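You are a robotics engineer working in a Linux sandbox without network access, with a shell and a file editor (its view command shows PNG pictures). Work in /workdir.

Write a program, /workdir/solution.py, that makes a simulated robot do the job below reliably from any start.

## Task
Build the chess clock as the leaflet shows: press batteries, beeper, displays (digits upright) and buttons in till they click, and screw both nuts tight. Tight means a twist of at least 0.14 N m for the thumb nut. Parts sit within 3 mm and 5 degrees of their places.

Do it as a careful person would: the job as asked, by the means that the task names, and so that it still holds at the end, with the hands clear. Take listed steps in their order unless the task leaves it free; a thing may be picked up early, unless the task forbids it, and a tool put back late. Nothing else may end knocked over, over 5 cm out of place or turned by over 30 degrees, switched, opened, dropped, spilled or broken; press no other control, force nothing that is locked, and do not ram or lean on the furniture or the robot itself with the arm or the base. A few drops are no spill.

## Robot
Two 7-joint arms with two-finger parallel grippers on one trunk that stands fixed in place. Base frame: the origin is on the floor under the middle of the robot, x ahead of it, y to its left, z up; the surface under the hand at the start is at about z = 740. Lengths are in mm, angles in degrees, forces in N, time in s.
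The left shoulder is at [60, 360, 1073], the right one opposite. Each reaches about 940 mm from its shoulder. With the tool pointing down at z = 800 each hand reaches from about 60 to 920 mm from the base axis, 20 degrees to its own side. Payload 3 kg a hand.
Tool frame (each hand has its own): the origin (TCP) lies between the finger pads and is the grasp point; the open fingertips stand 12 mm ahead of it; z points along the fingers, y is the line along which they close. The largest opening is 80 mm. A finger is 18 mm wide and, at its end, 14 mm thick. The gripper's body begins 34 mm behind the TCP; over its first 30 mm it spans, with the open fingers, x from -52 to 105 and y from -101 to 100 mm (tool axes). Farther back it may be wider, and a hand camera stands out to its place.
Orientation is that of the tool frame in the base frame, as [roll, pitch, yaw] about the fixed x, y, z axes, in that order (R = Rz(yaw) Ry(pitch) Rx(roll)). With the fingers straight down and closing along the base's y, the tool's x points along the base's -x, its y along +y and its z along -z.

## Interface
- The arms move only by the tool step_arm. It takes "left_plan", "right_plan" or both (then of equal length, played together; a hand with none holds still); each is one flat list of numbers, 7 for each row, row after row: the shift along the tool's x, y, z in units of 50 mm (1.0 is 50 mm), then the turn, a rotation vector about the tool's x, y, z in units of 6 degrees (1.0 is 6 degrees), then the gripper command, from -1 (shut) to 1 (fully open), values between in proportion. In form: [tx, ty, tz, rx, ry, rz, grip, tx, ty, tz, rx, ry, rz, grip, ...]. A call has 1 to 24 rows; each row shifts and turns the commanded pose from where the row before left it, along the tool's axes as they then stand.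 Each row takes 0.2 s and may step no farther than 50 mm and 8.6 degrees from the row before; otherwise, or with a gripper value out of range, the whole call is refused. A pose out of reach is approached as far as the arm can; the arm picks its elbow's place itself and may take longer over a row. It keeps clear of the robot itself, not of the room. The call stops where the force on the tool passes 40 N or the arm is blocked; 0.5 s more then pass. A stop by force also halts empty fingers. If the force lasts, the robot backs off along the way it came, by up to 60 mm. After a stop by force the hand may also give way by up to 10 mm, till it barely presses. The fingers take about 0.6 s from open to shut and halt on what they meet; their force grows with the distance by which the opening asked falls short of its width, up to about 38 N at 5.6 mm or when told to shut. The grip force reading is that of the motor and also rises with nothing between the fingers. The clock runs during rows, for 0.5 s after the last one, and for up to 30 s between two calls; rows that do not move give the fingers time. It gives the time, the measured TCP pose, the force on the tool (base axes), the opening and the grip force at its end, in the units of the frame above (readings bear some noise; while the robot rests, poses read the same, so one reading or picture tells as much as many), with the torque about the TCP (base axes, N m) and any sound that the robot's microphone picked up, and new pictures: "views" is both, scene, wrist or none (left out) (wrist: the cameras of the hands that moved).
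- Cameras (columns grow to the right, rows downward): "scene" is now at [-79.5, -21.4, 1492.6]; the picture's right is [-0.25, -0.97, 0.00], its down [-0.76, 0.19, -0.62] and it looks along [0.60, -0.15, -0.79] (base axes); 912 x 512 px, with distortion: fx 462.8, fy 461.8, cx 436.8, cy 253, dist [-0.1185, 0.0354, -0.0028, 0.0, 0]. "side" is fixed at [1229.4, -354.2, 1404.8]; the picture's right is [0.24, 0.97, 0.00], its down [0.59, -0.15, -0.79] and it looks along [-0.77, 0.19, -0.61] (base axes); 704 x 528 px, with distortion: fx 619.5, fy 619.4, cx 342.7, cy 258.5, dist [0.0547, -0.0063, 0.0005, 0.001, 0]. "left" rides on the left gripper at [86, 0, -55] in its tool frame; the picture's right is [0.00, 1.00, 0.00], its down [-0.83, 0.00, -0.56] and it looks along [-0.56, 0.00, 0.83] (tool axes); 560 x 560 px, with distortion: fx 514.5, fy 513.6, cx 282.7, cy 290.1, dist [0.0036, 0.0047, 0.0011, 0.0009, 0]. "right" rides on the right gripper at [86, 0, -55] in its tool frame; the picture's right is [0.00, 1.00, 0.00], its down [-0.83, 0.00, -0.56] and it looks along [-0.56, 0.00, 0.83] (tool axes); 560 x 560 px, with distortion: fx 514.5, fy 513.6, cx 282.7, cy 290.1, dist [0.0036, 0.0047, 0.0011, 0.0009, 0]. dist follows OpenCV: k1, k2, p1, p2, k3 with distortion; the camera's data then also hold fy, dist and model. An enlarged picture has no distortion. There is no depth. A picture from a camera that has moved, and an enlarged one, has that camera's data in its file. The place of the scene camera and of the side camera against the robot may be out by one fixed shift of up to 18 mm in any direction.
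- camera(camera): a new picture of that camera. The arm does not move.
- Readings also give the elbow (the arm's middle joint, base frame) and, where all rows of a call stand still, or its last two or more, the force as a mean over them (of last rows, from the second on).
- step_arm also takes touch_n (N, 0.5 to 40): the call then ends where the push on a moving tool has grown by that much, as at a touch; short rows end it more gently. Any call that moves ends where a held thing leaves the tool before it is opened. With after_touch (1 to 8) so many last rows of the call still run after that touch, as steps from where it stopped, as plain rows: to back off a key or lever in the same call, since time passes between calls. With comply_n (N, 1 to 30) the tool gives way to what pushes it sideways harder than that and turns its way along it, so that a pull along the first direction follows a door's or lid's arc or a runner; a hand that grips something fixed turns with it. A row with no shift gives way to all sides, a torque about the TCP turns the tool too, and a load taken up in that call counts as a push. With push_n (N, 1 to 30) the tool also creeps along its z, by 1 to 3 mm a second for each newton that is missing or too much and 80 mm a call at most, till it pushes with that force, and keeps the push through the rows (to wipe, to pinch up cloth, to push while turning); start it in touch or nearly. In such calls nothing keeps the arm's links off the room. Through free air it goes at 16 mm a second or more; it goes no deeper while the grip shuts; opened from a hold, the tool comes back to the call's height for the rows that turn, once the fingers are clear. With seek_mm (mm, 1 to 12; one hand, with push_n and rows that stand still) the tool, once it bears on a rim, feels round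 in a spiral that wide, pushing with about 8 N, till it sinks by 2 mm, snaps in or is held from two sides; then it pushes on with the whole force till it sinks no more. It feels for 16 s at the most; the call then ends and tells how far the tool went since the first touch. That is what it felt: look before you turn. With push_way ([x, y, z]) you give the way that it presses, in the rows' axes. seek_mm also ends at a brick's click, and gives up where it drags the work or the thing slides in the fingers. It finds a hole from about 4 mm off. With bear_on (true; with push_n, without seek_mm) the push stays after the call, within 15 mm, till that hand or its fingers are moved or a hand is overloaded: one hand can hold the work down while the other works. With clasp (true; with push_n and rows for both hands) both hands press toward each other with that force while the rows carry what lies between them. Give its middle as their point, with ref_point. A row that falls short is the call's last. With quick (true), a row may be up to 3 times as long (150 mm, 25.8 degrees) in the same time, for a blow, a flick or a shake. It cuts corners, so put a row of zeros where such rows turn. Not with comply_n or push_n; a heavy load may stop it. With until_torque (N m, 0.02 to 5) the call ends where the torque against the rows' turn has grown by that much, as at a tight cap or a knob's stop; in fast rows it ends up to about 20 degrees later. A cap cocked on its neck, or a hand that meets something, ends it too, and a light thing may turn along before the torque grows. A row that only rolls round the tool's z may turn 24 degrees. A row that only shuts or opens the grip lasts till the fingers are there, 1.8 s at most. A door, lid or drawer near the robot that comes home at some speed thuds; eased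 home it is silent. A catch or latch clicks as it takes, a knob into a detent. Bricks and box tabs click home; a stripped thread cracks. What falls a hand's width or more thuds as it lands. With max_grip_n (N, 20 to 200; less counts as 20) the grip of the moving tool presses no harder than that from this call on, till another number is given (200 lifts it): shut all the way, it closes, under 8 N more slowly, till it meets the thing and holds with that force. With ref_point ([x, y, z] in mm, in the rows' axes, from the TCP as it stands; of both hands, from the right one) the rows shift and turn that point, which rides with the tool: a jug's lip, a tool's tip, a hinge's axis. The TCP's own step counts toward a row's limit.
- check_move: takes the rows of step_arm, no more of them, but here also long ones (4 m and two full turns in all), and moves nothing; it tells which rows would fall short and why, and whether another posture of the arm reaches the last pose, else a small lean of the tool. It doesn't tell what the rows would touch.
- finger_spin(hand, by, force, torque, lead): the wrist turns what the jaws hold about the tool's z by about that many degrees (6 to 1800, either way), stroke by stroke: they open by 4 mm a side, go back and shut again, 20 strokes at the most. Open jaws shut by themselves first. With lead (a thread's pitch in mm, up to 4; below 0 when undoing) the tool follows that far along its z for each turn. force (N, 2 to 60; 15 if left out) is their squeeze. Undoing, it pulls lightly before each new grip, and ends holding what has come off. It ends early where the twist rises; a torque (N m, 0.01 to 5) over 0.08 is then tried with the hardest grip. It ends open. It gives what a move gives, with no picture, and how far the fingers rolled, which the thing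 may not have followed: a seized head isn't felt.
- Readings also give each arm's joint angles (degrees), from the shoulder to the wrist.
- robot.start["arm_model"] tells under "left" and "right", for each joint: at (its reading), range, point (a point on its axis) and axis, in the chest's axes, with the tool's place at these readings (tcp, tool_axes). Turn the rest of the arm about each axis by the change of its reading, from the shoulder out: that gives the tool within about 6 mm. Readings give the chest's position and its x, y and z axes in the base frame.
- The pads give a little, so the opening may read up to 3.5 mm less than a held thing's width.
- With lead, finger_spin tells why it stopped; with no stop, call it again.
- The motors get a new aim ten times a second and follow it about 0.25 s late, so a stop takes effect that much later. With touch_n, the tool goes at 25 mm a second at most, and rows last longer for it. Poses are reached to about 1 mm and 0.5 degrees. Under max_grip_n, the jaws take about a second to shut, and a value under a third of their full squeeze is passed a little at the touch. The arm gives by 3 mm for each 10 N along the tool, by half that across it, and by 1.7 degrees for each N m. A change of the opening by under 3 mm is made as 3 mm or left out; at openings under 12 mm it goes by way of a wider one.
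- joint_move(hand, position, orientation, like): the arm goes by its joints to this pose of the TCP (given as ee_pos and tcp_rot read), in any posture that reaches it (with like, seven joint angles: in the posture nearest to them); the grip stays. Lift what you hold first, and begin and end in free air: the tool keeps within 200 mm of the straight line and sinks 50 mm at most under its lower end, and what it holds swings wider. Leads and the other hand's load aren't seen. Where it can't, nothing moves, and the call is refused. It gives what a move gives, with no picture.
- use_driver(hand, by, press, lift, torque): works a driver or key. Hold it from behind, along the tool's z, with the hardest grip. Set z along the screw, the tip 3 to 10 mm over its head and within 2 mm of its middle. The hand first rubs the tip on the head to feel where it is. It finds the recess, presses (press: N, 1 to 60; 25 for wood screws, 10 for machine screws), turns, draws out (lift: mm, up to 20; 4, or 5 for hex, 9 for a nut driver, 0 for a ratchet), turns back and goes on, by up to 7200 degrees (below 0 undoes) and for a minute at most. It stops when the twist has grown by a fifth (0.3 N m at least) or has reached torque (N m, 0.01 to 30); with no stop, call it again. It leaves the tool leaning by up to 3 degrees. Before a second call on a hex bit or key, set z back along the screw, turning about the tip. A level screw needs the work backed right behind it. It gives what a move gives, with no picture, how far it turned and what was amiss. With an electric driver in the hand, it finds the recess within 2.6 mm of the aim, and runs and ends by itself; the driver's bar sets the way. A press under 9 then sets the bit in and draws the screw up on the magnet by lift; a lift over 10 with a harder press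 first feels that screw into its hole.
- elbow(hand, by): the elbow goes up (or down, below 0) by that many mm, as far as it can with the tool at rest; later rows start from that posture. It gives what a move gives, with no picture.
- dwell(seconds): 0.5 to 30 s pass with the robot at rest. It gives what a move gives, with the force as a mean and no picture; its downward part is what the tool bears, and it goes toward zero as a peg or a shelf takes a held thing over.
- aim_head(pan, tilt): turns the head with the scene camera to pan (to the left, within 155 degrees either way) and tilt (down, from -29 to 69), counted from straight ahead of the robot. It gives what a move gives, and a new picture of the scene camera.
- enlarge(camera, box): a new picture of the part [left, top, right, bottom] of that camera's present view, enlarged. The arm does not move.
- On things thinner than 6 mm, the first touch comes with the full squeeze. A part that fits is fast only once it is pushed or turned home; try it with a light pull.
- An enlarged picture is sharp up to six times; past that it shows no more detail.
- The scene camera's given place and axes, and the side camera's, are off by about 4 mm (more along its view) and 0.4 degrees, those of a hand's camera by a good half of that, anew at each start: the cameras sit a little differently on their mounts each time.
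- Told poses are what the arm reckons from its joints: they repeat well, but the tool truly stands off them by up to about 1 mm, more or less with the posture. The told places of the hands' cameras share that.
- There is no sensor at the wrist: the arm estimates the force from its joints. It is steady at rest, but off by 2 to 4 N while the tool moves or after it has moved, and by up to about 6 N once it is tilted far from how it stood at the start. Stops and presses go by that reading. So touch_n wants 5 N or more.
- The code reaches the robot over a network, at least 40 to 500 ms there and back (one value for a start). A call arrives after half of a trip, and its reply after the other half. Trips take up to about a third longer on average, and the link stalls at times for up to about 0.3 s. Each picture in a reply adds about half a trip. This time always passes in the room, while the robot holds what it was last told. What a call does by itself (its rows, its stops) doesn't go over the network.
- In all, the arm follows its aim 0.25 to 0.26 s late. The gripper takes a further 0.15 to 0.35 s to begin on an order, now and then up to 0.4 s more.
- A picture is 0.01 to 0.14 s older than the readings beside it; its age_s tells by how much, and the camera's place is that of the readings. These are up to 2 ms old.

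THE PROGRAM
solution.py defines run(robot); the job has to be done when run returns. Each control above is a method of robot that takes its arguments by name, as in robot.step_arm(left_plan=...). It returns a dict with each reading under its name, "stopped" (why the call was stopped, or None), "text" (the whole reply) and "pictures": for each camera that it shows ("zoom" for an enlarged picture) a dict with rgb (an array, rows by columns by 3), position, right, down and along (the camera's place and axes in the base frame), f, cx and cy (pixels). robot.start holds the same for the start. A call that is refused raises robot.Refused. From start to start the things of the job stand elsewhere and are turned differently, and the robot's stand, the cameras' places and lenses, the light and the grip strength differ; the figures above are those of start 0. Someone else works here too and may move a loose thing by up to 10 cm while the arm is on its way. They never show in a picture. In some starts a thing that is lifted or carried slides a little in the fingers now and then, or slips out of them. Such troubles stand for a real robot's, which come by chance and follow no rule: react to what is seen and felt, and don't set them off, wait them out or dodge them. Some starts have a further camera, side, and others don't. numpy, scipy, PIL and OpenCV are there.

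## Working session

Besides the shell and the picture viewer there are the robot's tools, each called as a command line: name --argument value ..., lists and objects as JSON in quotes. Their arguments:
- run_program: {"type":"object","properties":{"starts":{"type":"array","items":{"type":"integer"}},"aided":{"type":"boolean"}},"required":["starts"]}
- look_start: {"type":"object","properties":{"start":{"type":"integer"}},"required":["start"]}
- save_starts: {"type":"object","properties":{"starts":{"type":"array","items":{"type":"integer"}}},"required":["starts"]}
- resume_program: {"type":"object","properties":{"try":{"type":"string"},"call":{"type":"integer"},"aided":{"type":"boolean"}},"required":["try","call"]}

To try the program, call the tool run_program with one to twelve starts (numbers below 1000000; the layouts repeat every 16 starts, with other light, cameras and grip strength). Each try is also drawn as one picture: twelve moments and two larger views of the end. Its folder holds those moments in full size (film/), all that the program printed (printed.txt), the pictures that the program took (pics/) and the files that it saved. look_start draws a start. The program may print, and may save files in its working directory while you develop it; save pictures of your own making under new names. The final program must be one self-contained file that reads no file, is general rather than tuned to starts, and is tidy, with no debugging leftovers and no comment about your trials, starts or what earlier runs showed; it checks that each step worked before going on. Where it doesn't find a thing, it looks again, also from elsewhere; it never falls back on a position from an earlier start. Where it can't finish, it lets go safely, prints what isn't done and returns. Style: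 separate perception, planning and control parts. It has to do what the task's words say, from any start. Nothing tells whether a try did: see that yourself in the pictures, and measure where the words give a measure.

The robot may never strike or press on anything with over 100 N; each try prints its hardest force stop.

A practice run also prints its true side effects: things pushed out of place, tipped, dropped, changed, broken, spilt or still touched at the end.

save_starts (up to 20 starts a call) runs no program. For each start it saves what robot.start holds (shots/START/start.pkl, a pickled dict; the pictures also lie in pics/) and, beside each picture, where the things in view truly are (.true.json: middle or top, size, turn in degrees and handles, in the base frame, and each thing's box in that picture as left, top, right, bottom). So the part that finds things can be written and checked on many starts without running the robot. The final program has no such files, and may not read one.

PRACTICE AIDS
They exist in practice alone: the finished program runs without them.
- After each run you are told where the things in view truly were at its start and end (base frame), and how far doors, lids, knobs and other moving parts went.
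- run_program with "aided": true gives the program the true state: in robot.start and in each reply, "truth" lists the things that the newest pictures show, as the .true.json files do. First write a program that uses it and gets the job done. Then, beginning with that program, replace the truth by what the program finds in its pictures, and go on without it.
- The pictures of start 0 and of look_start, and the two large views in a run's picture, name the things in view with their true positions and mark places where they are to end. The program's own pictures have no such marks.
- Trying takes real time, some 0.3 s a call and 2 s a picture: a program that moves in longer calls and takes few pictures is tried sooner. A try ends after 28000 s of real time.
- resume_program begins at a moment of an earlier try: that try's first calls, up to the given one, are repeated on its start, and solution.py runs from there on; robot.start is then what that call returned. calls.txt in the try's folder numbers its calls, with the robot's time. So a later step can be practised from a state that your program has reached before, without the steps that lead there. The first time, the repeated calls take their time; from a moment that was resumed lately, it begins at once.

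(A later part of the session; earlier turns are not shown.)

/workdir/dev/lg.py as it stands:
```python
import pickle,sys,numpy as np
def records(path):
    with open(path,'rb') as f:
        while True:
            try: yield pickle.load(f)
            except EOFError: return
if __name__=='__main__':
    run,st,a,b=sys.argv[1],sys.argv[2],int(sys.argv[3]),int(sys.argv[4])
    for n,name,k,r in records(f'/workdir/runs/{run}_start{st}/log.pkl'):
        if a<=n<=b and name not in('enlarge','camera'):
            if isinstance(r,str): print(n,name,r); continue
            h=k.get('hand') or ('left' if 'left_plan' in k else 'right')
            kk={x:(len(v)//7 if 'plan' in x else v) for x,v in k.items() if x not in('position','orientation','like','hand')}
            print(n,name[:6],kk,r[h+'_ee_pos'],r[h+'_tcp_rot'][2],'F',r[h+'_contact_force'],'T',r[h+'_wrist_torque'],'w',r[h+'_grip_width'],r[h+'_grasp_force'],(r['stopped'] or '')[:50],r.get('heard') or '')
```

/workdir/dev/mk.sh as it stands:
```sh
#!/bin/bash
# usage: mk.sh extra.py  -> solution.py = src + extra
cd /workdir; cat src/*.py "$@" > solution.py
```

View /workdir/tmp/a.png

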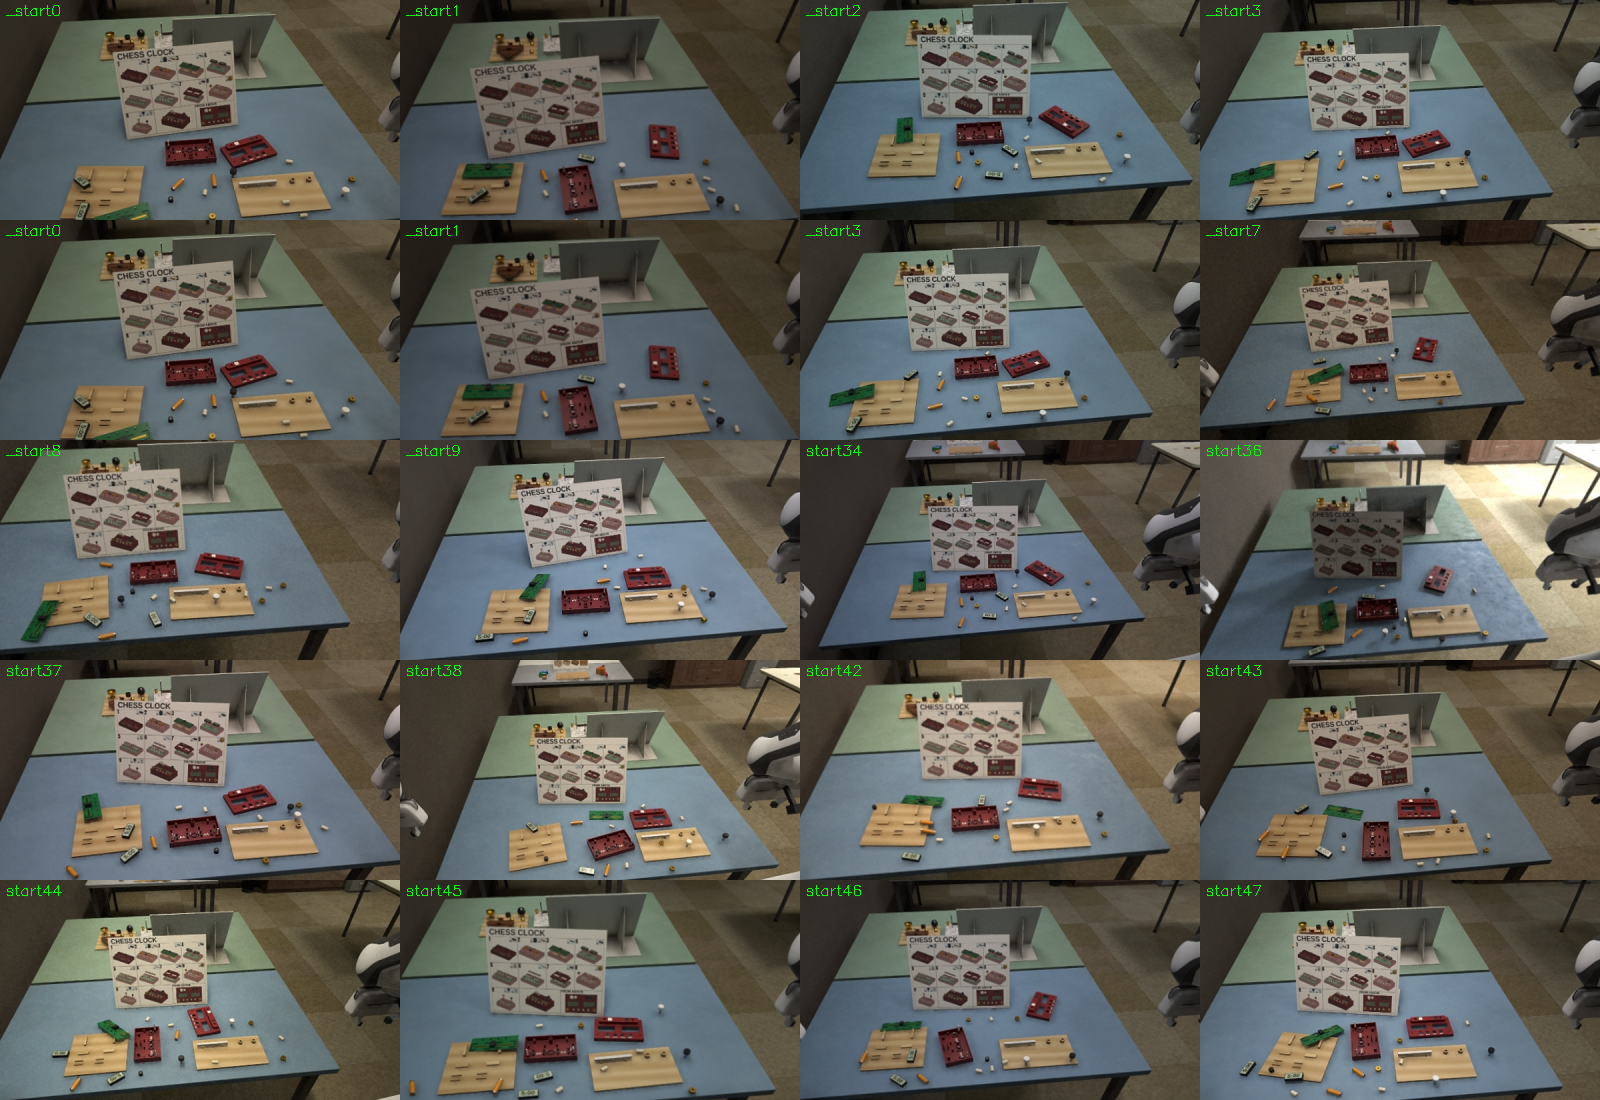

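save_starts --starts '[1000,1001,1002,1003,1004,1005,1006,1007,1008,1009,1010,1011,1012,1013,1014,1015,1016,1017,1018,1019]'

```text
shots/1000: start.pkl, pics/000_scene.true.json, pics/000_right.true.json, pics/000_left.true.json, pics/000_side.true.json
shots/1001: start.pkl, pics/000_scene.true.json, pics/000_right.true.json, pics/000_left.true.json, pics/000_side.true.json
shots/1002: start.pkl, pics/000_scene.true.json, pics/000_right.true.json, pics/000_left.true.json, pics/000_side.true.json
shots/1003: start.pkl, pics/000_scene.true.json, pics/000_right.true.json, pics/000_left.true.json, pics/000_side.true.json
shots/1004: start.pkl, pics/000_scene.true.json, pics/000_right.true.json, pics/000_left.true.json, pics/000_side.true.json
shots/1005: start.pkl, pics/000_scene.true.json, pics/000_right.true.json, pics/000_left.true.json, pics/000_side.true.json
shots/1006: start.pkl, pics/000_scene.true.json, pics/000_right.true.json, pics/000_left.true.json, pics/000_side.true.json
shots/1007: start.pkl, pics/000_scene.true.json, pics/000_right.true.json, pics/000_left.true.json, pics/000_side.true.json
shots/1008: start.pkl, pics/000_scene.true.json, pics/000_right.true.json, pics/000_left.true.json, pics/000_side.true.json
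shots/1009: start.pkl, pics/000_scene.true.json, pics/000_right.true.json, pics/000_left.true.json, pics/000_side.true.json
shots/1010: start.pkl, pics/000_scene.true.json, pics/000_right.true.json, pics/000_left.true.json, pics/000_side.true.json
shots/1011: start.pkl, pics/000_scene.true.json, pics/000_right.true.json, pics/000_left.true.json, pics/000_side.true.json
shots/1012: start.pkl, pics/000_scene.true.json, pics/000_right.true.json, pics/000_left.true.json, pics/000_side.true.json
shots/1013: start.pkl, pics/000_scene.true.json, pics/000_right.true.json, pics/000_left.true.json, pics/000_side.true.json
shots/1014: start.pkl, pics/000_scene.true.json, pics/000_right.true.json, pics/000_left.true.json, pics/000_side.true.json
shots/1015: start.pkl, pics/000_scene.true.json, pics/000_right.true.json, pics/000_left.true.json, pics/000_side.true.json
shots/1016: start.pkl, pics/000_scene.true.json, pics/000_right.true.json, pics/000_left.true.json, pics/000_side.true.json
shots/1017: start.pkl, pics/000_scene.true.json, pics/000_right.true.json, pics/000_left.true.json, pics/000_side.true.json
shots/1018: start.pkl, pics/000_scene.true.json, pics/000_right.true.json, pics/000_left.true.json, pics/000_side.true.json
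shots/1019: start.pkl, pics/000_scene.true.json, pics/000_right.true.json, pics/000_left.true.json, pics/000_side.true.json
```

save_starts --starts '[1020,1021,1022,1023,1024,1025,1026,1027,1028,1029,1030,1031,1032,1033,1034,1035,1036,1037,1038,1039]'

```text
shots/1020: start.pkl, pics/000_scene.true.json, pics/000_right.true.json, pics/000_left.true.json, pics/000_side.true.json
shots/1021: start.pkl, pics/000_scene.true.json, pics/000_right.true.json, pics/000_left.true.json, pics/000_side.true.json
shots/1022: start.pkl, pics/000_scene.true.json, pics/000_right.true.json, pics/000_left.true.json, pics/000_side.true.json
shots/1023: start.pkl, pics/000_scene.true.json, pics/000_right.true.json, pics/000_left.true.json, pics/000_side.true.json
shots/1024: start.pkl, pics/000_scene.true.json, pics/000_right.true.json, pics/000_left.true.json, pics/000_side.true.json
shots/1025: start.pkl, pics/000_scene.true.json, pics/000_right.true.json, pics/000_left.true.json, pics/000_side.true.json
shots/1026: start.pkl, pics/000_scene.true.json, pics/000_right.true.json, pics/000_left.true.json, pics/000_side.true.json
shots/1027: start.pkl, pics/000_scene.true.json, pics/000_right.true.json, pics/000_left.true.json, pics/000_side.true.json
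shots/1028: start.pkl, pics/000_scene.true.json, pics/000_right.true.json, pics/000_left.true.json, pics/000_side.true.json
shots/1029: start.pkl, pics/000_scene.true.json, pics/000_right.true.json, pics/000_left.true.json, pics/000_side.true.json
shots/1030: start.pkl, pics/000_scene.true.json, pics/000_right.true.json, pics/000_left.true.json, pics/000_side.true.json
shots/1031: start.pkl, pics/000_scene.true.json, pics/000_right.true.json, pics/000_left.true.json, pics/000_side.true.json
shots/1032: start.pkl, pics/000_scene.true.json, pics/000_right.true.json, pics/000_left.true.json, pics/000_side.true.json
shots/1033: start.pkl, pics/000_scene.true.json, pics/000_right.true.json, pics/000_left.true.json, pics/000_side.true.json
shots/1034: start.pkl, pics/000_scene.true.json, pics/000_right.true.json, pics/000_left.true.json, pics/000_side.true.json
shots/1035: start.pkl, pics/000_scene.true.json, pics/000_right.true.json, pics/000_left.true.json, pics/000_side.true.json
shots/1036: start.pkl, pics/000_scene.true.json, pics/000_right.true.json, pics/000_left.true.json, pics/000_side.true.json
shots/1037: start.pkl, pics/000_scene.true.json, pics/000_right.true.json, pics/000_left.true.json, pics/000_side.true.json
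shots/1038: start.pkl, pics/000_scene.true.json, pics/000_right.true.json, pics/000_left.true.json, pics/000_side.true.json
shots/1039: start.pkl, pics/000_scene.true.json, pics/000_right.true.json, pics/000_left.true.json, pics/000_side.true.json
```

save_starts --starts '[1040,1041,1042,1043,1044,1045,1046,1047,1048,1049,1050,1051,1052,1053,1054,1055,1056,1057,1058,1059]'

```text
shots/1040: start.pkl, pics/000_scene.true.json, pics/000_right.true.json, pics/000_left.true.json, pics/000_side.true.json
shots/1041: start.pkl, pics/000_scene.true.json, pics/000_right.true.json, pics/000_left.true.json, pics/000_side.true.json
shots/1042: start.pkl, pics/000_scene.true.json, pics/000_right.true.json, pics/000_left.true.json, pics/000_side.true.json
shots/1043: start.pkl, pics/000_scene.true.json, pics/000_right.true.json, pics/000_left.true.json, pics/000_side.true.json
shots/1044: start.pkl, pics/000_scene.true.json, pics/000_right.true.json, pics/000_left.true.json, pics/000_side.true.json
shots/1045: start.pkl, pics/000_scene.true.json, pics/000_right.true.json, pics/000_left.true.json, pics/000_side.true.json
shots/1046: start.pkl, pics/000_scene.true.json, pics/000_right.true.json, pics/000_left.true.json, pics/000_side.true.json
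shots/1047: start.pkl, pics/000_scene.true.json, pics/000_right.true.json, pics/000_left.true.json, pics/000_side.true.json
shots/1048: start.pkl, pics/000_scene.true.json, pics/000_right.true.json, pics/000_left.true.json, pics/000_side.true.json
shots/1049: start.pkl, pics/000_scene.true.json, pics/000_right.true.json, pics/000_left.true.json, pics/000_side.true.json
shots/1050: start.pkl, pics/000_scene.true.json, pics/000_right.true.json, pics/000_left.true.json, pics/000_side.true.json
shots/1051: start.pkl, pics/000_scene.true.json, pics/000_right.true.json, pics/000_left.true.json, pics/000_side.true.json
shots/1052: start.pkl, pics/000_scene.true.json, pics/000_right.true.json, pics/000_left.true.json, pics/000_side.true.json
shots/1053: start.pkl, pics/000_scene.true.json, pics/000_right.true.json, pics/000_left.true.json, pics/000_side.true.json
shots/1054: start.pkl, pics/000_scene.true.json, pics/000_right.true.json, pics/000_left.true.json, pics/000_side.true.json
shots/1055: start.pkl, pics/000_scene.true.json, pics/000_right.true.json, pics/000_left.true.json, pics/000_side.true.json
shots/1056: start.pkl, pics/000_scene.true.json, pics/000_right.true.json, pics/000_left.true.json, pics/000_side.true.json
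shots/1057: start.pkl, pics/000_scene.true.json, pics/000_right.true.json, pics/000_left.true.json, pics/000_side.true.json
shots/1058: start.pkl, pics/000_scene.true.json, pics/000_right.true.json, pics/000_left.true.json, pics/000_side.true.json
shots/1059: start.pkl, pics/000_scene.true.json, pics/000_right.true.json, pics/000_left.true.json, pics/000_side.true.json
```

save_starts --starts '[1060,1061,1062,1063,1064,1065,1066,1067,1068,1069,1070,1071,1072,1073,1074,1075,1076,1077,1078,1079]'

```text
shots/1060: start.pkl, pics/000_scene.true.json, pics/000_right.true.json, pics/000_left.true.json, pics/000_side.true.json
shots/1061: start.pkl, pics/000_scene.true.json, pics/000_right.true.json, pics/000_left.true.json, pics/000_side.true.json
shots/1062: start.pkl, pics/000_scene.true.json, pics/000_right.true.json, pics/000_left.true.json, pics/000_side.true.json
shots/1063: start.pkl, pics/000_scene.true.json, pics/000_right.true.json, pics/000_left.true.json, pics/000_side.true.json
shots/1064: start.pkl, pics/000_scene.true.json, pics/000_right.true.json, pics/000_left.true.json, pics/000_side.true.json
shots/1065: start.pkl, pics/000_scene.true.json, pics/000_right.true.json, pics/000_left.true.json, pics/000_side.true.json
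shots/1066: start.pkl, pics/000_scene.true.json, pics/000_right.true.json, pics/000_left.true.json, pics/000_side.true.json
shots/1067: start.pkl, pics/000_scene.true.json, pics/000_right.true.json, pics/000_left.true.json, pics/000_side.true.json
shots/1068: start.pkl, pics/000_scene.true.json, pics/000_right.true.json, pics/000_left.true.json, pics/000_side.true.json
shots/1069: start.pkl, pics/000_scene.true.json, pics/000_right.true.json, pics/000_left.true.json, pics/000_side.true.json
shots/1070: start.pkl, pics/000_scene.true.json, pics/000_right.true.json, pics/000_left.true.json, pics/000_side.true.json
shots/1071: start.pkl, pics/000_scene.true.json, pics/000_right.true.json, pics/000_left.true.json, pics/000_side.true.json
shots/1072: start.pkl, pics/000_scene.true.json, pics/000_right.true.json, pics/000_left.true.json, pics/000_side.true.json
shots/1073: start.pkl, pics/000_scene.true.json, pics/000_right.true.json, pics/000_left.true.json, pics/000_side.true.json
shots/1074: start.pkl, pics/000_scene.true.json, pics/000_right.true.json, pics/000_left.true.json, pics/000_side.true.json
shots/1075: start.pkl, pics/000_scene.true.json, pics/000_right.true.json, pics/000_left.true.json, pics/000_side.true.json
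shots/1076: start.pkl, pics/000_scene.true.json, pics/000_right.true.json, pics/000_left.true.json, pics/000_side.true.json
shots/1077: start.pkl, pics/000_scene.true.json, pics/000_right.true.json, pics/000_left.true.json, pics/000_side.true.json
shots/1078: start.pkl, pics/000_scene.true.json, pics/000_right.true.json, pics/000_left.true.json, pics/000_side.true.json
shots/1079: start.pkl, pics/000_scene.true.json, pics/000_right.true.json, pics/000_left.true.json, pics/000_side.true.json
```

```bash
cd /workdir && ls shots | tr '\n' ' '; cat > tmp/t3.py <<'E'
import cv2,glob,numpy as np
ims=[]
for s in range(1000,1080):
    im=cv2.imread(f'/workdir/shots/{s}/pics/000_scene.png')[:420,100:800]
    ims.append(cv2.putText(cv2.resize(im,(200,120),interpolation=cv2.INTER_AREA),str(s),(2,12),0,0.4,(0,255,0)))
cv2.imwrite('/workdir/tmp/a.png',np.vstack([np.hstack(ims[i:i+8]) for i in range(0,len(ims),8)]))
E
python3 tmp/t3.py
```

```text
0 1 10 1000 1001 1002 1003 1004 1005 1006 1007 1008 1009 1010 1011 1012 1013 1014 1015 1016 1017 1018 1019 1020 1021 1022 1023 1024 1025 1026 1027 1028 1029 1030 1031 1032 1033 1034 1035 1036 1037 1038 1039 1040 1041 1042 1043 1044 1045 1046 1047 1048 1049 1050 1051 1052 1053 1054 1055 1056 1057 1058 1059 1060 1061 1062 1063 1064 1065 1066 1067 1068 1069 1070 1071 1072 1073 1074 1075 1076 1077 1078 1079 11 12 13 14 15 2 3 4 5 6 7 8 9 
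```

View /workdir/tmp/a.png

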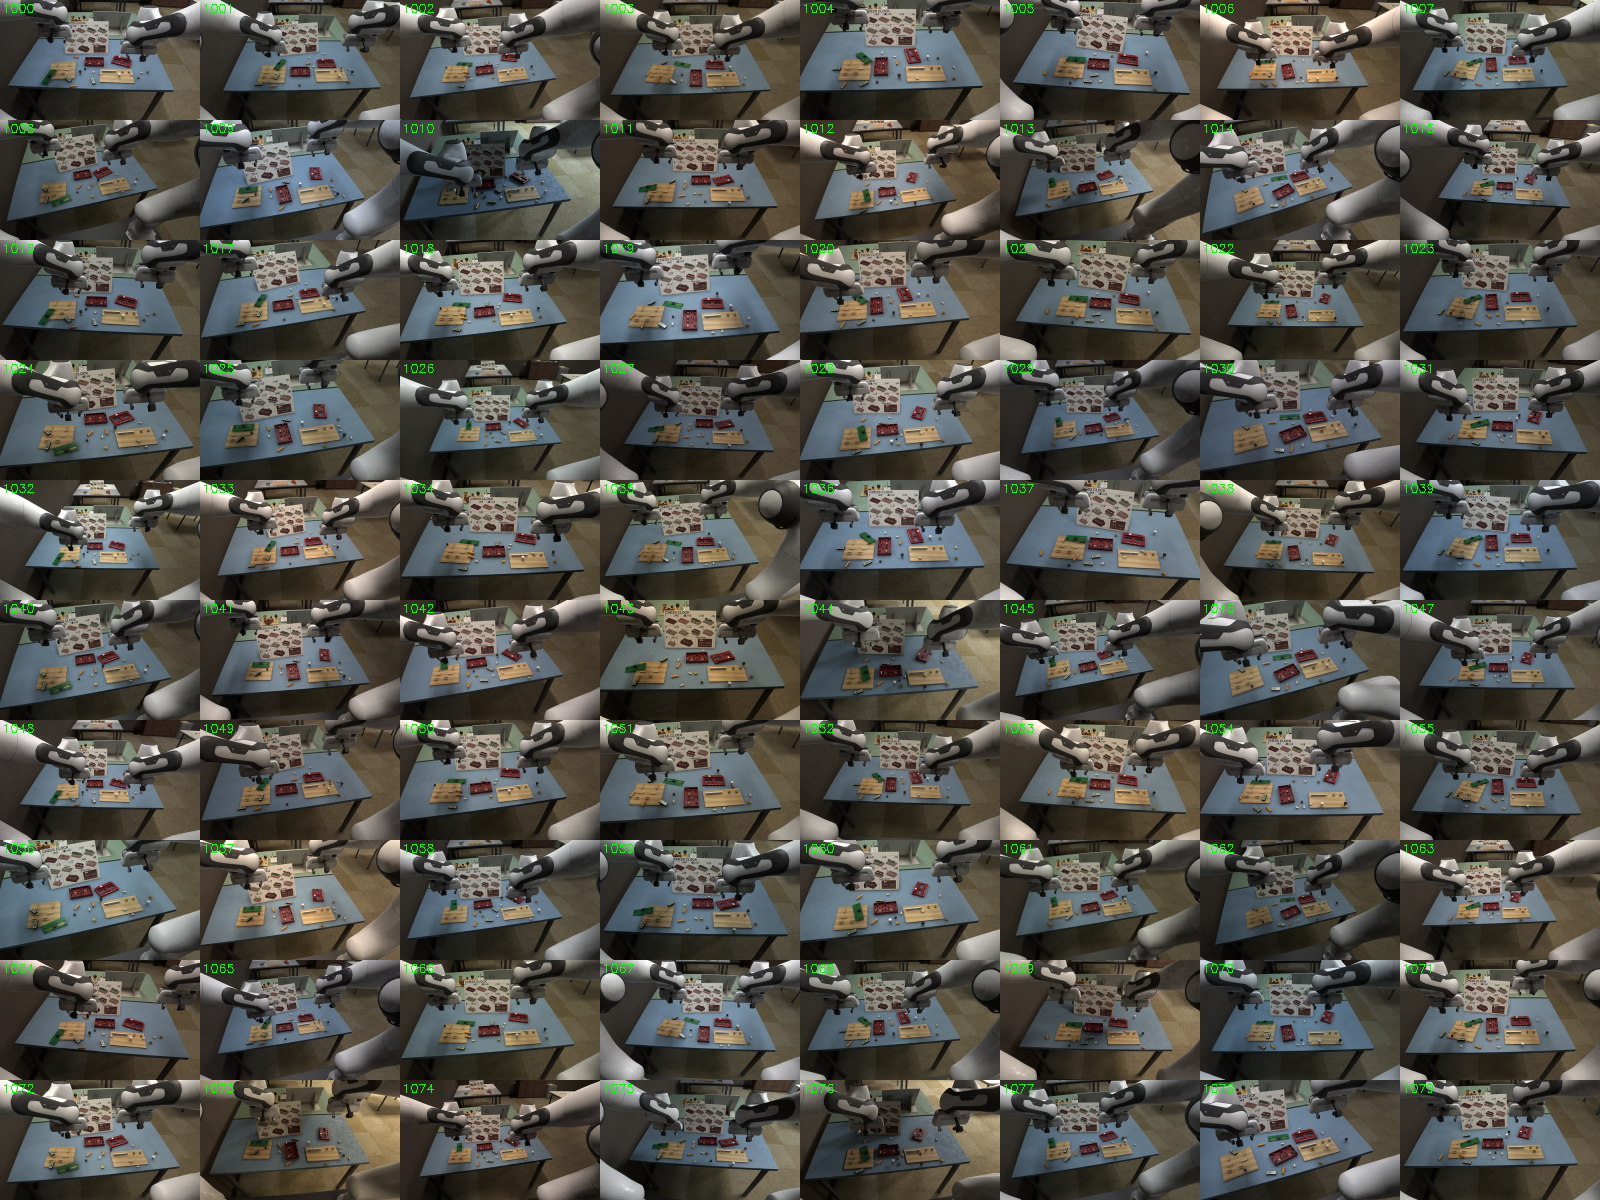

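```bash
cd /workdir && printf 'FIRST=0\nLAST="find the parts"\n' > tmp/first.py && dev/mk.sh dev/debug.py tmp/first.py && python3 -c "import solution"
```

```text
(no output)
```

run_program --starts '[1010,1044,1069,1073,1076,1006,1032,1057]' --aided true

```text
start 1010: the program ran to its end; ended at 93 s after 35 calls; force stops 0; side effects: none; picture: runs/037_start1010/film.png
truly, at the start (base frame, mm): clock case middle [790.0, -53.0, 764.0], turned -90.0 degrees; circuit board middle [846.0, 225.0, 753.0], turned -174.0 degrees; rocker bar middle [672.0, -280.0, 760.0], turned -90.0 degrees; clock cover middle [838.0, -382.0, 754.0], turned 37.0 degrees; white plunger middle [604.0, -532.0, 758.0], turned -100.0 degrees; black plunger middle [836.0, -245.0, 758.0], turned -58.0 degrees; battery middle [677.0, 29.0, 747.0], turned -177.0 degrees; battery middle [562.0, 32.0, 747.0], turned 160.0 degrees; beeper middle [697.0, -18.0, 747.0], turned -23.0 degrees; clock display middle [583.0, -85.0, 747.0], turned 78.0 degrees; clock display middle [694.0, -152.0, 747.0], turned 40.0 degrees; push button middle [532.0, -428.0, 746.0], turned 120.0 degrees; push button middle [616.0, -161.0, 746.0], turned -18.0 degrees; push button middle [627.0, -238.0, 754.0], turned -147.0 degrees; push button middle [754.0, -220.0, 746.0], turned 133.0 degrees; thumb nut middle [645.0, -36.0, 747.0], turned 122.0 degrees
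truly, at the end (base frame, mm): clock case middle [790.0, -53.0, 764.0], turned -90.0 degrees; circuit board middle [846.0, 225.0, 753.0], turned -174.0 degrees; rocker bar middle [672.0, -280.0, 760.0], turned -90.0 degrees; clock cover middle [838.0, -382.0, 754.0], turned 37.0 degrees; white plunger middle [604.0, -532.0, 758.0], turned -100.0 degrees; black plunger middle [836.0, -245.0, 758.0], turned -58.0 degrees; battery middle [677.0, 29.0, 747.0], turned -177.0 degrees; battery middle [562.0, 32.0, 747.0], turned 160.0 degrees; beeper middle [697.0, -18.0, 747.0], turned -23.0 degrees; clock display middle [583.0, -85.0, 747.0], turned 78.0 degrees; clock display middle [694.0, -152.0, 747.0], turned 40.0 degrees; push button middle [532.0, -428.0, 746.0], turned 120.0 degrees; push button middle [616.0, -161.0, 746.0], turned -18.0 degrees; push button middle [627.0, -238.0, 754.0], turned -147.0 degrees; push button middle [754.0, -220.0, 746.0], turned 133.0 degrees; thumb nut middle [645.0, -36.0, 747.0], turned 122.0 degrees
The chess clock is built.

start 1044: the program ran to its end; ended at 68 s after 41 calls; force stops 0; side effects: none; picture: runs/037_start1044/film.png
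truly, at the start (base frame, mm): clock case middle [610.0, -30.0, 764.0], turned -90.0 degrees; circuit board middle [599.0, 169.0, 763.0], turned -168.0 degrees; rocker bar middle [572.0, -230.0, 760.0], turned -90.0 degrees; clock cover middle [790.0, -337.0, 754.0], turned -30.0 degrees; white plunger middle [481.0, -50.0, 758.0], turned 117.0 degrees; black plunger middle [426.0, -258.0, 758.0], turned -174.0 degrees; battery middle [499.0, 58.0, 747.0], turned -48.0 degrees; battery middle [760.0, 169.0, 747.0], turned 135.0 degrees; beeper middle [516.0, -90.0, 747.0], turned 152.0 degrees; clock display middle [433.0, 202.0, 747.0], turned 110.0 degrees; clock display middle [698.0, 4.0, 747.0], turned 77.0 degrees; push button middle [760.0, -60.0, 746.0], turned -87.0 degrees; push button middle [541.0, -288.0, 754.0], turned -166.0 degrees; push button middle [548.0, -136.0, 746.0], turned -2.0 degrees; push button middle [690.0, -477.0, 746.0], turned -175.0 degrees; thumb nut middle [449.0, -437.0, 747.0], turned 173.0 degrees
truly, at the end (base frame, mm): clock case middle [610.0, -30.0, 764.0], turned -90.0 degrees; circuit board middle [599.0, 169.0, 763.0], turned -168.0 degrees; rocker bar middle [572.0, -230.0, 760.0], turned -90.0 degrees; clock cover middle [790.0, -337.0, 754.0], turned -30.0 degrees; white plunger middle [481.0, -50.0, 758.0], turned 117.0 degrees; black plunger middle [426.0, -258.0, 758.0], turned -174.0 degrees; battery middle [499.0, 58.0, 747.0], turned -48.0 degrees; battery middle [760.0, 169.0, 747.0], turned 135.0 degrees; beeper middle [516.0, -90.0, 747.0], turned 152.0 degrees; clock display middle [433.0, 202.0, 747.0], turned 110.0 degrees; clock display middle [698.0, 4.0, 747.0], turned 77.0 degrees; push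 button middle [760.0, -60.0, 746.0], turned -87.0 degrees; push button middle [541.0, -288.0, 754.0], turned -166.0 degrees; push button middle [548.0, -136.0, 746.0], turned -2.0 degrees; push button middle [690.0, -477.0, 746.0], turned -175.0 degrees; thumb nut middle [449.0, -437.0, 747.0], turned 173.0 degrees
The chess clock is built.

start 1069: the program ran to its end; ended at 70 s after 34 calls; force stops 0; side effects: none; picture: runs/037_start1069/film.png
truly, at the start (base frame, mm): clock case middle [633.0, 39.0, 764.0], turned -91.0 degrees; circuit board middle [671.0, 227.0, 762.0], turned 85.0 degrees; rocker bar middle [566.0, -158.0, 760.0], turned -88.0 degrees; clock cover middle [704.0, -198.0, 754.0], turned -97.0 degrees; white plunger middle [787.0, -369.0, 758.0], turned 93.0 degrees; black plunger middle [560.0, -394.0, 758.0], turned 17.0 degrees; battery middle [516.0, 447.0, 747.0], turned 17.0 degrees; battery middle [491.0, 196.0, 755.0], turned 162.0 degrees; beeper middle [434.0, 228.0, 747.0], turned 69.0 degrees; clock display middle [521.0, 64.0, 747.0], turned 103.0 degrees; clock display middle [460.0, 106.0, 747.0], turned -90.0 degrees; push button middle [754.0, 78.0, 746.0], turned -82.0 degrees; push button middle [468.0, 17.0, 746.0], turned -54.0 degrees; push button middle [591.0, -249.0, 754.0], turned -102.0 degrees; push button middle [528.0, -124.0, 754.0], turned -60.0 degrees; thumb nut middle [425.0, -372.0, 747.0], turned -2.0 degrees
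truly, at the end (base frame, mm): clock case middle [633.0, 39.0, 764.0], turned -91.0 degrees; circuit board middle [671.0, 227.0, 762.0], turned 85.0 degrees; rocker bar middle [566.0, -158.0, 760.0], turned -88.0 degrees; clock cover middle [704.0, -198.0, 754.0], turned -97.0 degrees; white plunger middle [787.0, -369.0, 758.0], turned 93.0 degrees; black plunger middle [560.0, -394.0, 758.0], turned 17.0 degrees; battery middle [516.0, 447.0, 747.0], turned 17.0 degrees; battery middle [491.0, 196.0, 755.0], turned 162.0 degrees; beeper middle [434.0, 228.0, 747.0], turned 69.0 degrees; clock display middle [521.0, 64.0, 747.0], turned 103.0 degrees; clock display middle [460.0, 106.0, 747.0], turned -90.0 degrees; push button middle [754.0, 78.0, 746.0], turned -82.0 degrees; push button middle [468.0, 17.0, 746.0], turned -54.0 degrees; push button middle [591.0, -249.0, 754.0], turned -102.0 degrees; push button middle [528.0, -124.0, 754.0], turned -60.0 degrees; thumb nut middle [425.0, -372.0, 747.0], turned -2.0 degrees
The chess clock is built.

start 1073: the program ran to its end; ended at 81 s after 35 calls; force stops 0; side effects: none; picture: runs/037_start1073/film.png
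truly, at the start (base frame, mm): clock case middle [532.0, -36.0, 764.0], turned -176.0 degrees; circuit board middle [637.0, 248.0, 764.0], turned -95.0 degrees; rocker bar middle [522.0, -230.0, 760.0], turned -90.0 degrees; clock cover middle [725.0, -368.0, 754.0], turned -12.0 degrees; white plunger middle [598.0, -189.0, 758.0], turned -110.0 degrees; black plunger middle [429.0, -455.0, 758.0], turned -79.0 degrees; battery middle [601.0, 67.0, 747.0], turned 17.0 degrees; battery middle [406.0, -5.0, 747.0], turned 121.0 degrees; beeper middle [574.0, 184.0, 755.0], turned -108.0 degrees; clock display middle [531.0, 265.0, 760.0], turned -55.0 degrees; clock display middle [667.0, -79.0, 747.0], turned -112.0 degrees; push button middle [532.0, -459.0, 746.0], turned -120.0 degrees; push button middle [526.0, 63.0, 746.0], turned -156.0 degrees; push button middle [485.0, -457.0, 746.0], turned 55.0 degrees; push button middle [408.0, -505.0, 746.0], turned 171.0 degrees; thumb nut middle [604.0, -484.0, 747.0], turned -163.0 degrees
truly, at the end (base frame, mm): clock case middle [532.0, -36.0, 764.0], turned -176.0 degrees; circuit board middle [637.0, 248.0, 764.0], turned -95.0 degrees; rocker bar middle [522.0, -230.0, 760.0], turned -90.0 degrees; clock cover middle [725.0, -368.0, 754.0], turned -12.0 degrees; white plunger middle [598.0, -189.0, 758.0], turned -110.0 degrees; black plunger middle [429.0, -455.0, 758.0], turned -79.0 degrees; battery middle [601.0, 67.0, 747.0], turned 17.0 degrees; battery middle [406.0, -5.0, 747.0], turned 121.0 degrees; beeper middle [574.0, 184.0, 755.0], turned -108.0 degrees; clock display middle [531.0, 265.0, 760.0], turned -55.0 degrees; clock display middle [667.0, -79.0, 747.0], turned -112.0 degrees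; push button middle [532.0, -459.0, 746.0], turned -120.0 degrees; push button middle [526.0, 63.0, 746.0], turned -156.0 degrees; push button middle [485.0, -457.0, 746.0], turned 55.0 degrees; push button middle [408.0, -505.0, 746.0], turned 171.0 degrees; thumb nut middle [604.0, -484.0, 747.0], turned -163.0 degrees
The chess clock is built.

start 1076: the program ran to its end; ended at 98 s after 35 calls; force stops 0; side effects: none; picture: runs/037_start1076/film.png
truly, at the start (base frame, mm): clock case middle [610.0, -30.0, 764.0], turned -90.0 degrees; circuit board middle [599.0, 169.0, 763.0], turned -168.0 degrees; rocker bar middle [572.0, -230.0, 760.0], turned -90.0 degrees; clock cover middle [790.0, -337.0, 754.0], turned -30.0 degrees; white plunger middle [481.0, -50.0, 758.0], turned 117.0 degrees; black plunger middle [426.0, -258.0, 758.0], turned -174.0 degrees; battery middle [499.0, 58.0, 747.0], turned -48.0 degrees; battery middle [760.0, 169.0, 747.0], turned 135.0 degrees; beeper middle [516.0, -90.0, 747.0], turned 152.0 degrees; clock display middle [433.0, 202.0, 747.0], turned 110.0 degrees; clock display middle [698.0, 4.0, 747.0], turned 77.0 degrees; push button middle [760.0, -60.0, 746.0], turned -87.0 degrees; push button middle [541.0, -288.0, 754.0], turned -166.0 degrees; push button middle [548.0, -136.0, 746.0], turned -2.0 degrees; push button middle [690.0, -477.0, 746.0], turned -175.0 degrees; thumb nut middle [449.0, -437.0, 747.0], turned 173.0 degrees
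truly, at the end (base frame, mm): clock case middle [610.0, -30.0, 764.0], turned -90.0 degrees; circuit board middle [599.0, 169.0, 763.0], turned -168.0 degrees; rocker bar middle [572.0, -230.0, 760.0], turned -90.0 degrees; clock cover middle [790.0, -337.0, 754.0], turned -30.0 degrees; white plunger middle [481.0, -50.0, 758.0], turned 117.0 degrees; black plunger middle [426.0, -258.0, 758.0], turned -174.0 degrees; battery middle [499.0, 58.0, 747.0], turned -48.0 degrees; battery middle [760.0, 169.0, 747.0], turned 135.0 degrees; beeper middle [516.0, -90.0, 747.0], turned 152.0 degrees; clock display middle [433.0, 202.0, 747.0], turned 110.0 degrees; clock display middle [698.0, 4.0, 747.0], turned 77.0 degrees; push button middle [760.0, -60.0, 746.0], turned -87.0 degrees; push button middle [541.0, -288.0, 754.0], turned -166.0 degrees; push button middle [548.0, -136.0, 746.0], turned -2.0 degrees; push button middle [690.0, -477.0, 746.0], turned -175.0 degrees; thumb nut middle [449.0, -437.0, 747.0], turned 173.0 degrees
The chess clock is built.

start 1006: the program ran to its end; ended at 75 s after 34 calls; force stops 0; side effects: none; picture: runs/037_start1006/film.png
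truly, at the start (base frame, mm): clock case middle [635.0, 65.0, 764.0], turned 11.0 degrees; circuit board middle [778.0, 283.0, 752.0], turned -90.0 degrees; rocker bar middle [622.0, -180.0, 760.0], turned -90.0 degrees; clock cover middle [850.0, -320.0, 754.0], turned -26.0 degrees; white plunger middle [522.0, -186.0, 766.0], turned -169.0 degrees; black plunger middle [523.0, -350.0, 766.0], turned 7.0 degrees; battery middle [497.0, 176.0, 747.0], turned -136.0 degrees; battery middle [609.0, 395.0, 755.0], turned 170.0 degrees; beeper middle [563.0, -51.0, 747.0], turned -42.0 degrees; clock display middle [498.0, 258.0, 747.0], turned -130.0 degrees; clock display middle [600.0, 222.0, 755.0], turned -6.0 degrees; push button middle [783.0, -88.0, 746.0], turned 10.0 degrees; push button middle [513.0, -17.0, 746.0], turned -111.0 degrees; push button middle [517.0, -64.0, 746.0], turned 178.0 degrees; push button middle [537.0, -112.0, 754.0], turned -69.0 degrees; thumb nut middle [775.0, -196.0, 747.0], turned -120.0 degrees
truly, at the end (base frame, mm): clock case middle [635.0, 65.0, 764.0], turned 11.0 degrees; circuit board middle [778.0, 283.0, 752.0], turned -90.0 degrees; rocker bar middle [622.0, -180.0, 760.0], turned -90.0 degrees; clock cover middle [850.0, -320.0, 754.0], turned -26.0 degrees; white plunger middle [522.0, -186.0, 766.0], turned -169.0 degrees; black plunger middle [523.0, -350.0, 766.0], turned 7.0 degrees; battery middle [497.0, 176.0, 747.0], turned -136.0 degrees; battery middle [609.0, 395.0, 755.0], turned 170.0 degrees; beeper middle [563.0, -51.0, 747.0], turned -42.0 degrees; clock display middle [498.0, 258.0, 747.0], turned -130.0 degrees; clock display middle [600.0, 222.0, 755.0], turned -6.0 degrees; push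 button middle [783.0, -88.0, 746.0], turned 10.0 degrees; push button middle [513.0, -17.0, 746.0], turned -111.0 degrees; push button middle [517.0, -64.0, 746.0], turned 178.0 degrees; push button middle [537.0, -112.0, 754.0], turned -69.0 degrees; thumb nut middle [775.0, -196.0, 747.0], turned -120.0 degrees
The chess clock is built.

start 1032: the program ran to its end; ended at 55 s after 23 calls; force stops 0; side effects: none; picture: runs/037_start1032/film.png
truly, at the start (base frame, mm): clock case middle [801.0, 42.0, 764.0], turned -89.0 degrees; circuit board middle [609.0, 403.0, 757.0], turned 166.0 degrees; rocker bar middle [682.0, -83.0, 760.0], turned -91.0 degrees; clock cover middle [818.0, -204.0, 754.0], turned -110.0 degrees; white plunger middle [628.0, -159.0, 766.0], turned 104.0 degrees; black plunger middle [658.0, 151.0, 758.0], turned -2.0 degrees; battery middle [869.0, 219.0, 747.0], turned -107.0 degrees; battery middle [524.0, 189.0, 747.0], turned 102.0 degrees; beeper middle [711.0, 118.0, 747.0], turned -83.0 degrees; clock display middle [577.0, 43.0, 747.0], turned 19.0 degrees; clock display middle [588.0, 237.0, 754.0], turned -131.0 degrees; push button middle [650.0, -18.0, 754.0], turned -142.0 degrees; push button middle [677.0, 45.0, 746.0], turned -42.0 degrees; push button middle [683.0, -356.0, 746.0], turned -103.0 degrees; push button middle [653.0, -266.0, 754.0], turned 164.0 degrees; thumb nut middle [623.0, -317.0, 747.0], turned 123.0 degrees
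truly, at the end (base frame, mm): clock case middle [801.0, 42.0, 764.0], turned -89.0 degrees; circuit board middle [609.0, 403.0, 757.0], turned 166.0 degrees; rocker bar middle [682.0, -83.0, 760.0], turned -91.0 degrees; clock cover middle [818.0, -204.0, 754.0], turned -110.0 degrees; white plunger middle [628.0, -159.0, 766.0], turned 104.0 degrees; black plunger middle [658.0, 151.0, 758.0], turned -2.0 degrees; battery middle [869.0, 219.0, 747.0], turned -107.0 degrees; battery middle [524.0, 189.0, 747.0], turned 102.0 degrees; beeper middle [711.0, 118.0, 747.0], turned -83.0 degrees; clock display middle [577.0, 43.0, 747.0], turned 19.0 degrees; clock display middle [588.0, 237.0, 754.0], turned -131.0 degrees; push button middle [650.0, -18.0, 754.0], turned -142.0 degrees; push button middle [677.0, 45.0, 746.0], turned -42.0 degrees; push button middle [683.0, -356.0, 746.0], turned -103.0 degrees; push button middle [653.0, -266.0, 754.0], turned 164.0 degrees; thumb nut middle [623.0, -317.0, 747.0], turned 123.0 degrees
The chess clock is built.

start 1057: the program ran to its end; ended at 69 s after 35 calls; force stops 0; side effects: none; picture: runs/037_start1057/film.png
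truly, at the start (base frame, mm): clock case middle [532.0, -36.0, 764.0], turned -176.0 degrees; circuit board middle [637.0, 248.0, 764.0], turned -94.0 degrees; rocker bar middle [522.0, -230.0, 760.0], turned -90.0 degrees; clock cover middle [725.0, -368.0, 754.0], turned -12.0 degrees; white plunger middle [598.0, -189.0, 758.0], turned -109.0 degrees; black plunger middle [429.0, -455.0, 758.0], turned -79.0 degrees; battery middle [601.0, 67.0, 747.0], turned 17.0 degrees; battery middle [406.0, -5.0, 747.0], turned 121.0 degrees; beeper middle [574.0, 185.0, 755.0], turned -108.0 degrees; clock display middle [531.0, 265.0, 760.0], turned -55.0 degrees; clock display middle [667.0, -79.0, 747.0], turned -112.0 degrees; push button middle [532.0, -459.0, 746.0], turned -120.0 degrees; push button middle [526.0, 64.0, 746.0], turned -156.0 degrees; push button middle [485.0, -456.0, 746.0], turned 55.0 degrees; push button middle [408.0, -505.0, 746.0], turned 171.0 degrees; thumb nut middle [604.0, -484.0, 747.0], turned -163.0 degrees
truly, at the end (base frame, mm): clock case middle [532.0, -36.0, 764.0], turned -176.0 degrees; circuit board middle [637.0, 248.0, 764.0], turned -94.0 degrees; rocker bar middle [522.0, -230.0, 760.0], turned -90.0 degrees; clock cover middle [725.0, -368.0, 754.0], turned -12.0 degrees; white plunger middle [598.0, -189.0, 758.0], turned -109.0 degrees; black plunger middle [429.0, -455.0, 758.0], turned -79.0 degrees; battery middle [601.0, 67.0, 747.0], turned 17.0 degrees; battery middle [406.0, -5.0, 747.0], turned 121.0 degrees; beeper middle [574.0, 185.0, 755.0], turned -108.0 degrees; clock display middle [531.0, 265.0, 760.0], turned -55.0 degrees; clock display middle [667.0, -79.0, 747.0], turned -112.0 degrees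; push button middle [532.0, -459.0, 746.0], turned -120.0 degrees; push button middle [526.0, 64.0, 746.0], turned -156.0 degrees; push button middle [485.0, -456.0, 746.0], turned 55.0 degrees; push button middle [408.0, -505.0, 746.0], turned 171.0 degrees; thumb nut middle [604.0, -484.0, 747.0], turned -163.0 degrees
The chess clock is built.
```

```bash
cd /workdir && python3 dev/surveys.py 037 | cut -c1-420; grep -h "SB\|calib" runs/037*/notes.txt | cut -c1-130; python3 - <<'E'
import cv2,glob,numpy as np
ims=[]
for s in (1010,1044,1069,1073,1076,1032):
    f=sorted(glob.glob(f'/workdir/runs/037_start{s}/o*_survey.jpg'))[-1]; im=cv2.imread(f); print(im.shape)
    ims.append(cv2.resize(im,(900,440),interpolation=cv2.INTER_AREA))
cv2.imwrite('/workdir/tmp/a.png',np.vstack([np.hstack(ims[i:i+2]) for i in range(0,6,2)]))
E
```

```text
037_start1006/d0032 miss battery[497, 176, 747]; miss button[783, -88, 746]; FALSE battery[615, 398, 746]; #876,34,-94
037_start1010/d0033 miss black plunger[836, -245, 758]; #903,-44,-96
037_start1032/d0021 miss display[577, 43, 747]; FALSE display[589, 238, 747]; #936,126,-87
037_start1073/d0033 YAW square tray 86; YAW long tray 90; #728,51,-84
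037_start1076/d0033 miss rocker bar[572, -230, 760]; miss button[541, -288, 754]; FALSE button[567, -247, 754]; no leaflet
8 surveys, time max 18.2
[32] calib left [2.2, 1.3, -0.4, -0.1, 0.1, 0.1] at [634.3  64.6 740. ], turned 11.3, tilted 0.0
[33] calib right [-1.0, -1.4, -2.9, -0.0, -0.1, 0.3] at [789.3 -53.3 740. ], turned -90.1, tilted 0.0
[21] calib left [0.4, -1.6, -2.4, -0.3, 0.0, 0.1] at [800.1  42.2 740. ], turned -88.7, tilted 0.0
[39] calib right [-0.4, 1.9, -1.9, 0.0, 0.0, 0.0] at [611.  -30.5 740. ], turned -90.1, tilted 0.0
[33] calib right [2.2, -0.9, -1.8, -0.1, 0.3, 0.1] at [530.7 -36.8 740. ], turned -175.4, tilted 0.0
[32] calib left [-1.1, 0.8, 3.9, -0.1, 0.1, 0.1] at [634.   39.9 740. ], turned -91.1, tilted 0.0
[33] calib right [3.4, -0.9, -0.1, -0.3, 0.0, 0.2] at [531.2 -35.4 740. ], turned -175.4, tilted 0.0
[33] calib right [-1.3, 0.3, -0.7, -0.2, -0.3, -0.0] at [609.4 -30.5 740. ], turned -90.1, tilted 0.0
(976, 2649, 3)
(968, 2650, 3)
(826, 2262, 3)
(838, 2283, 3)
(893, 2424, 3)
(765, 2101, 3)
```

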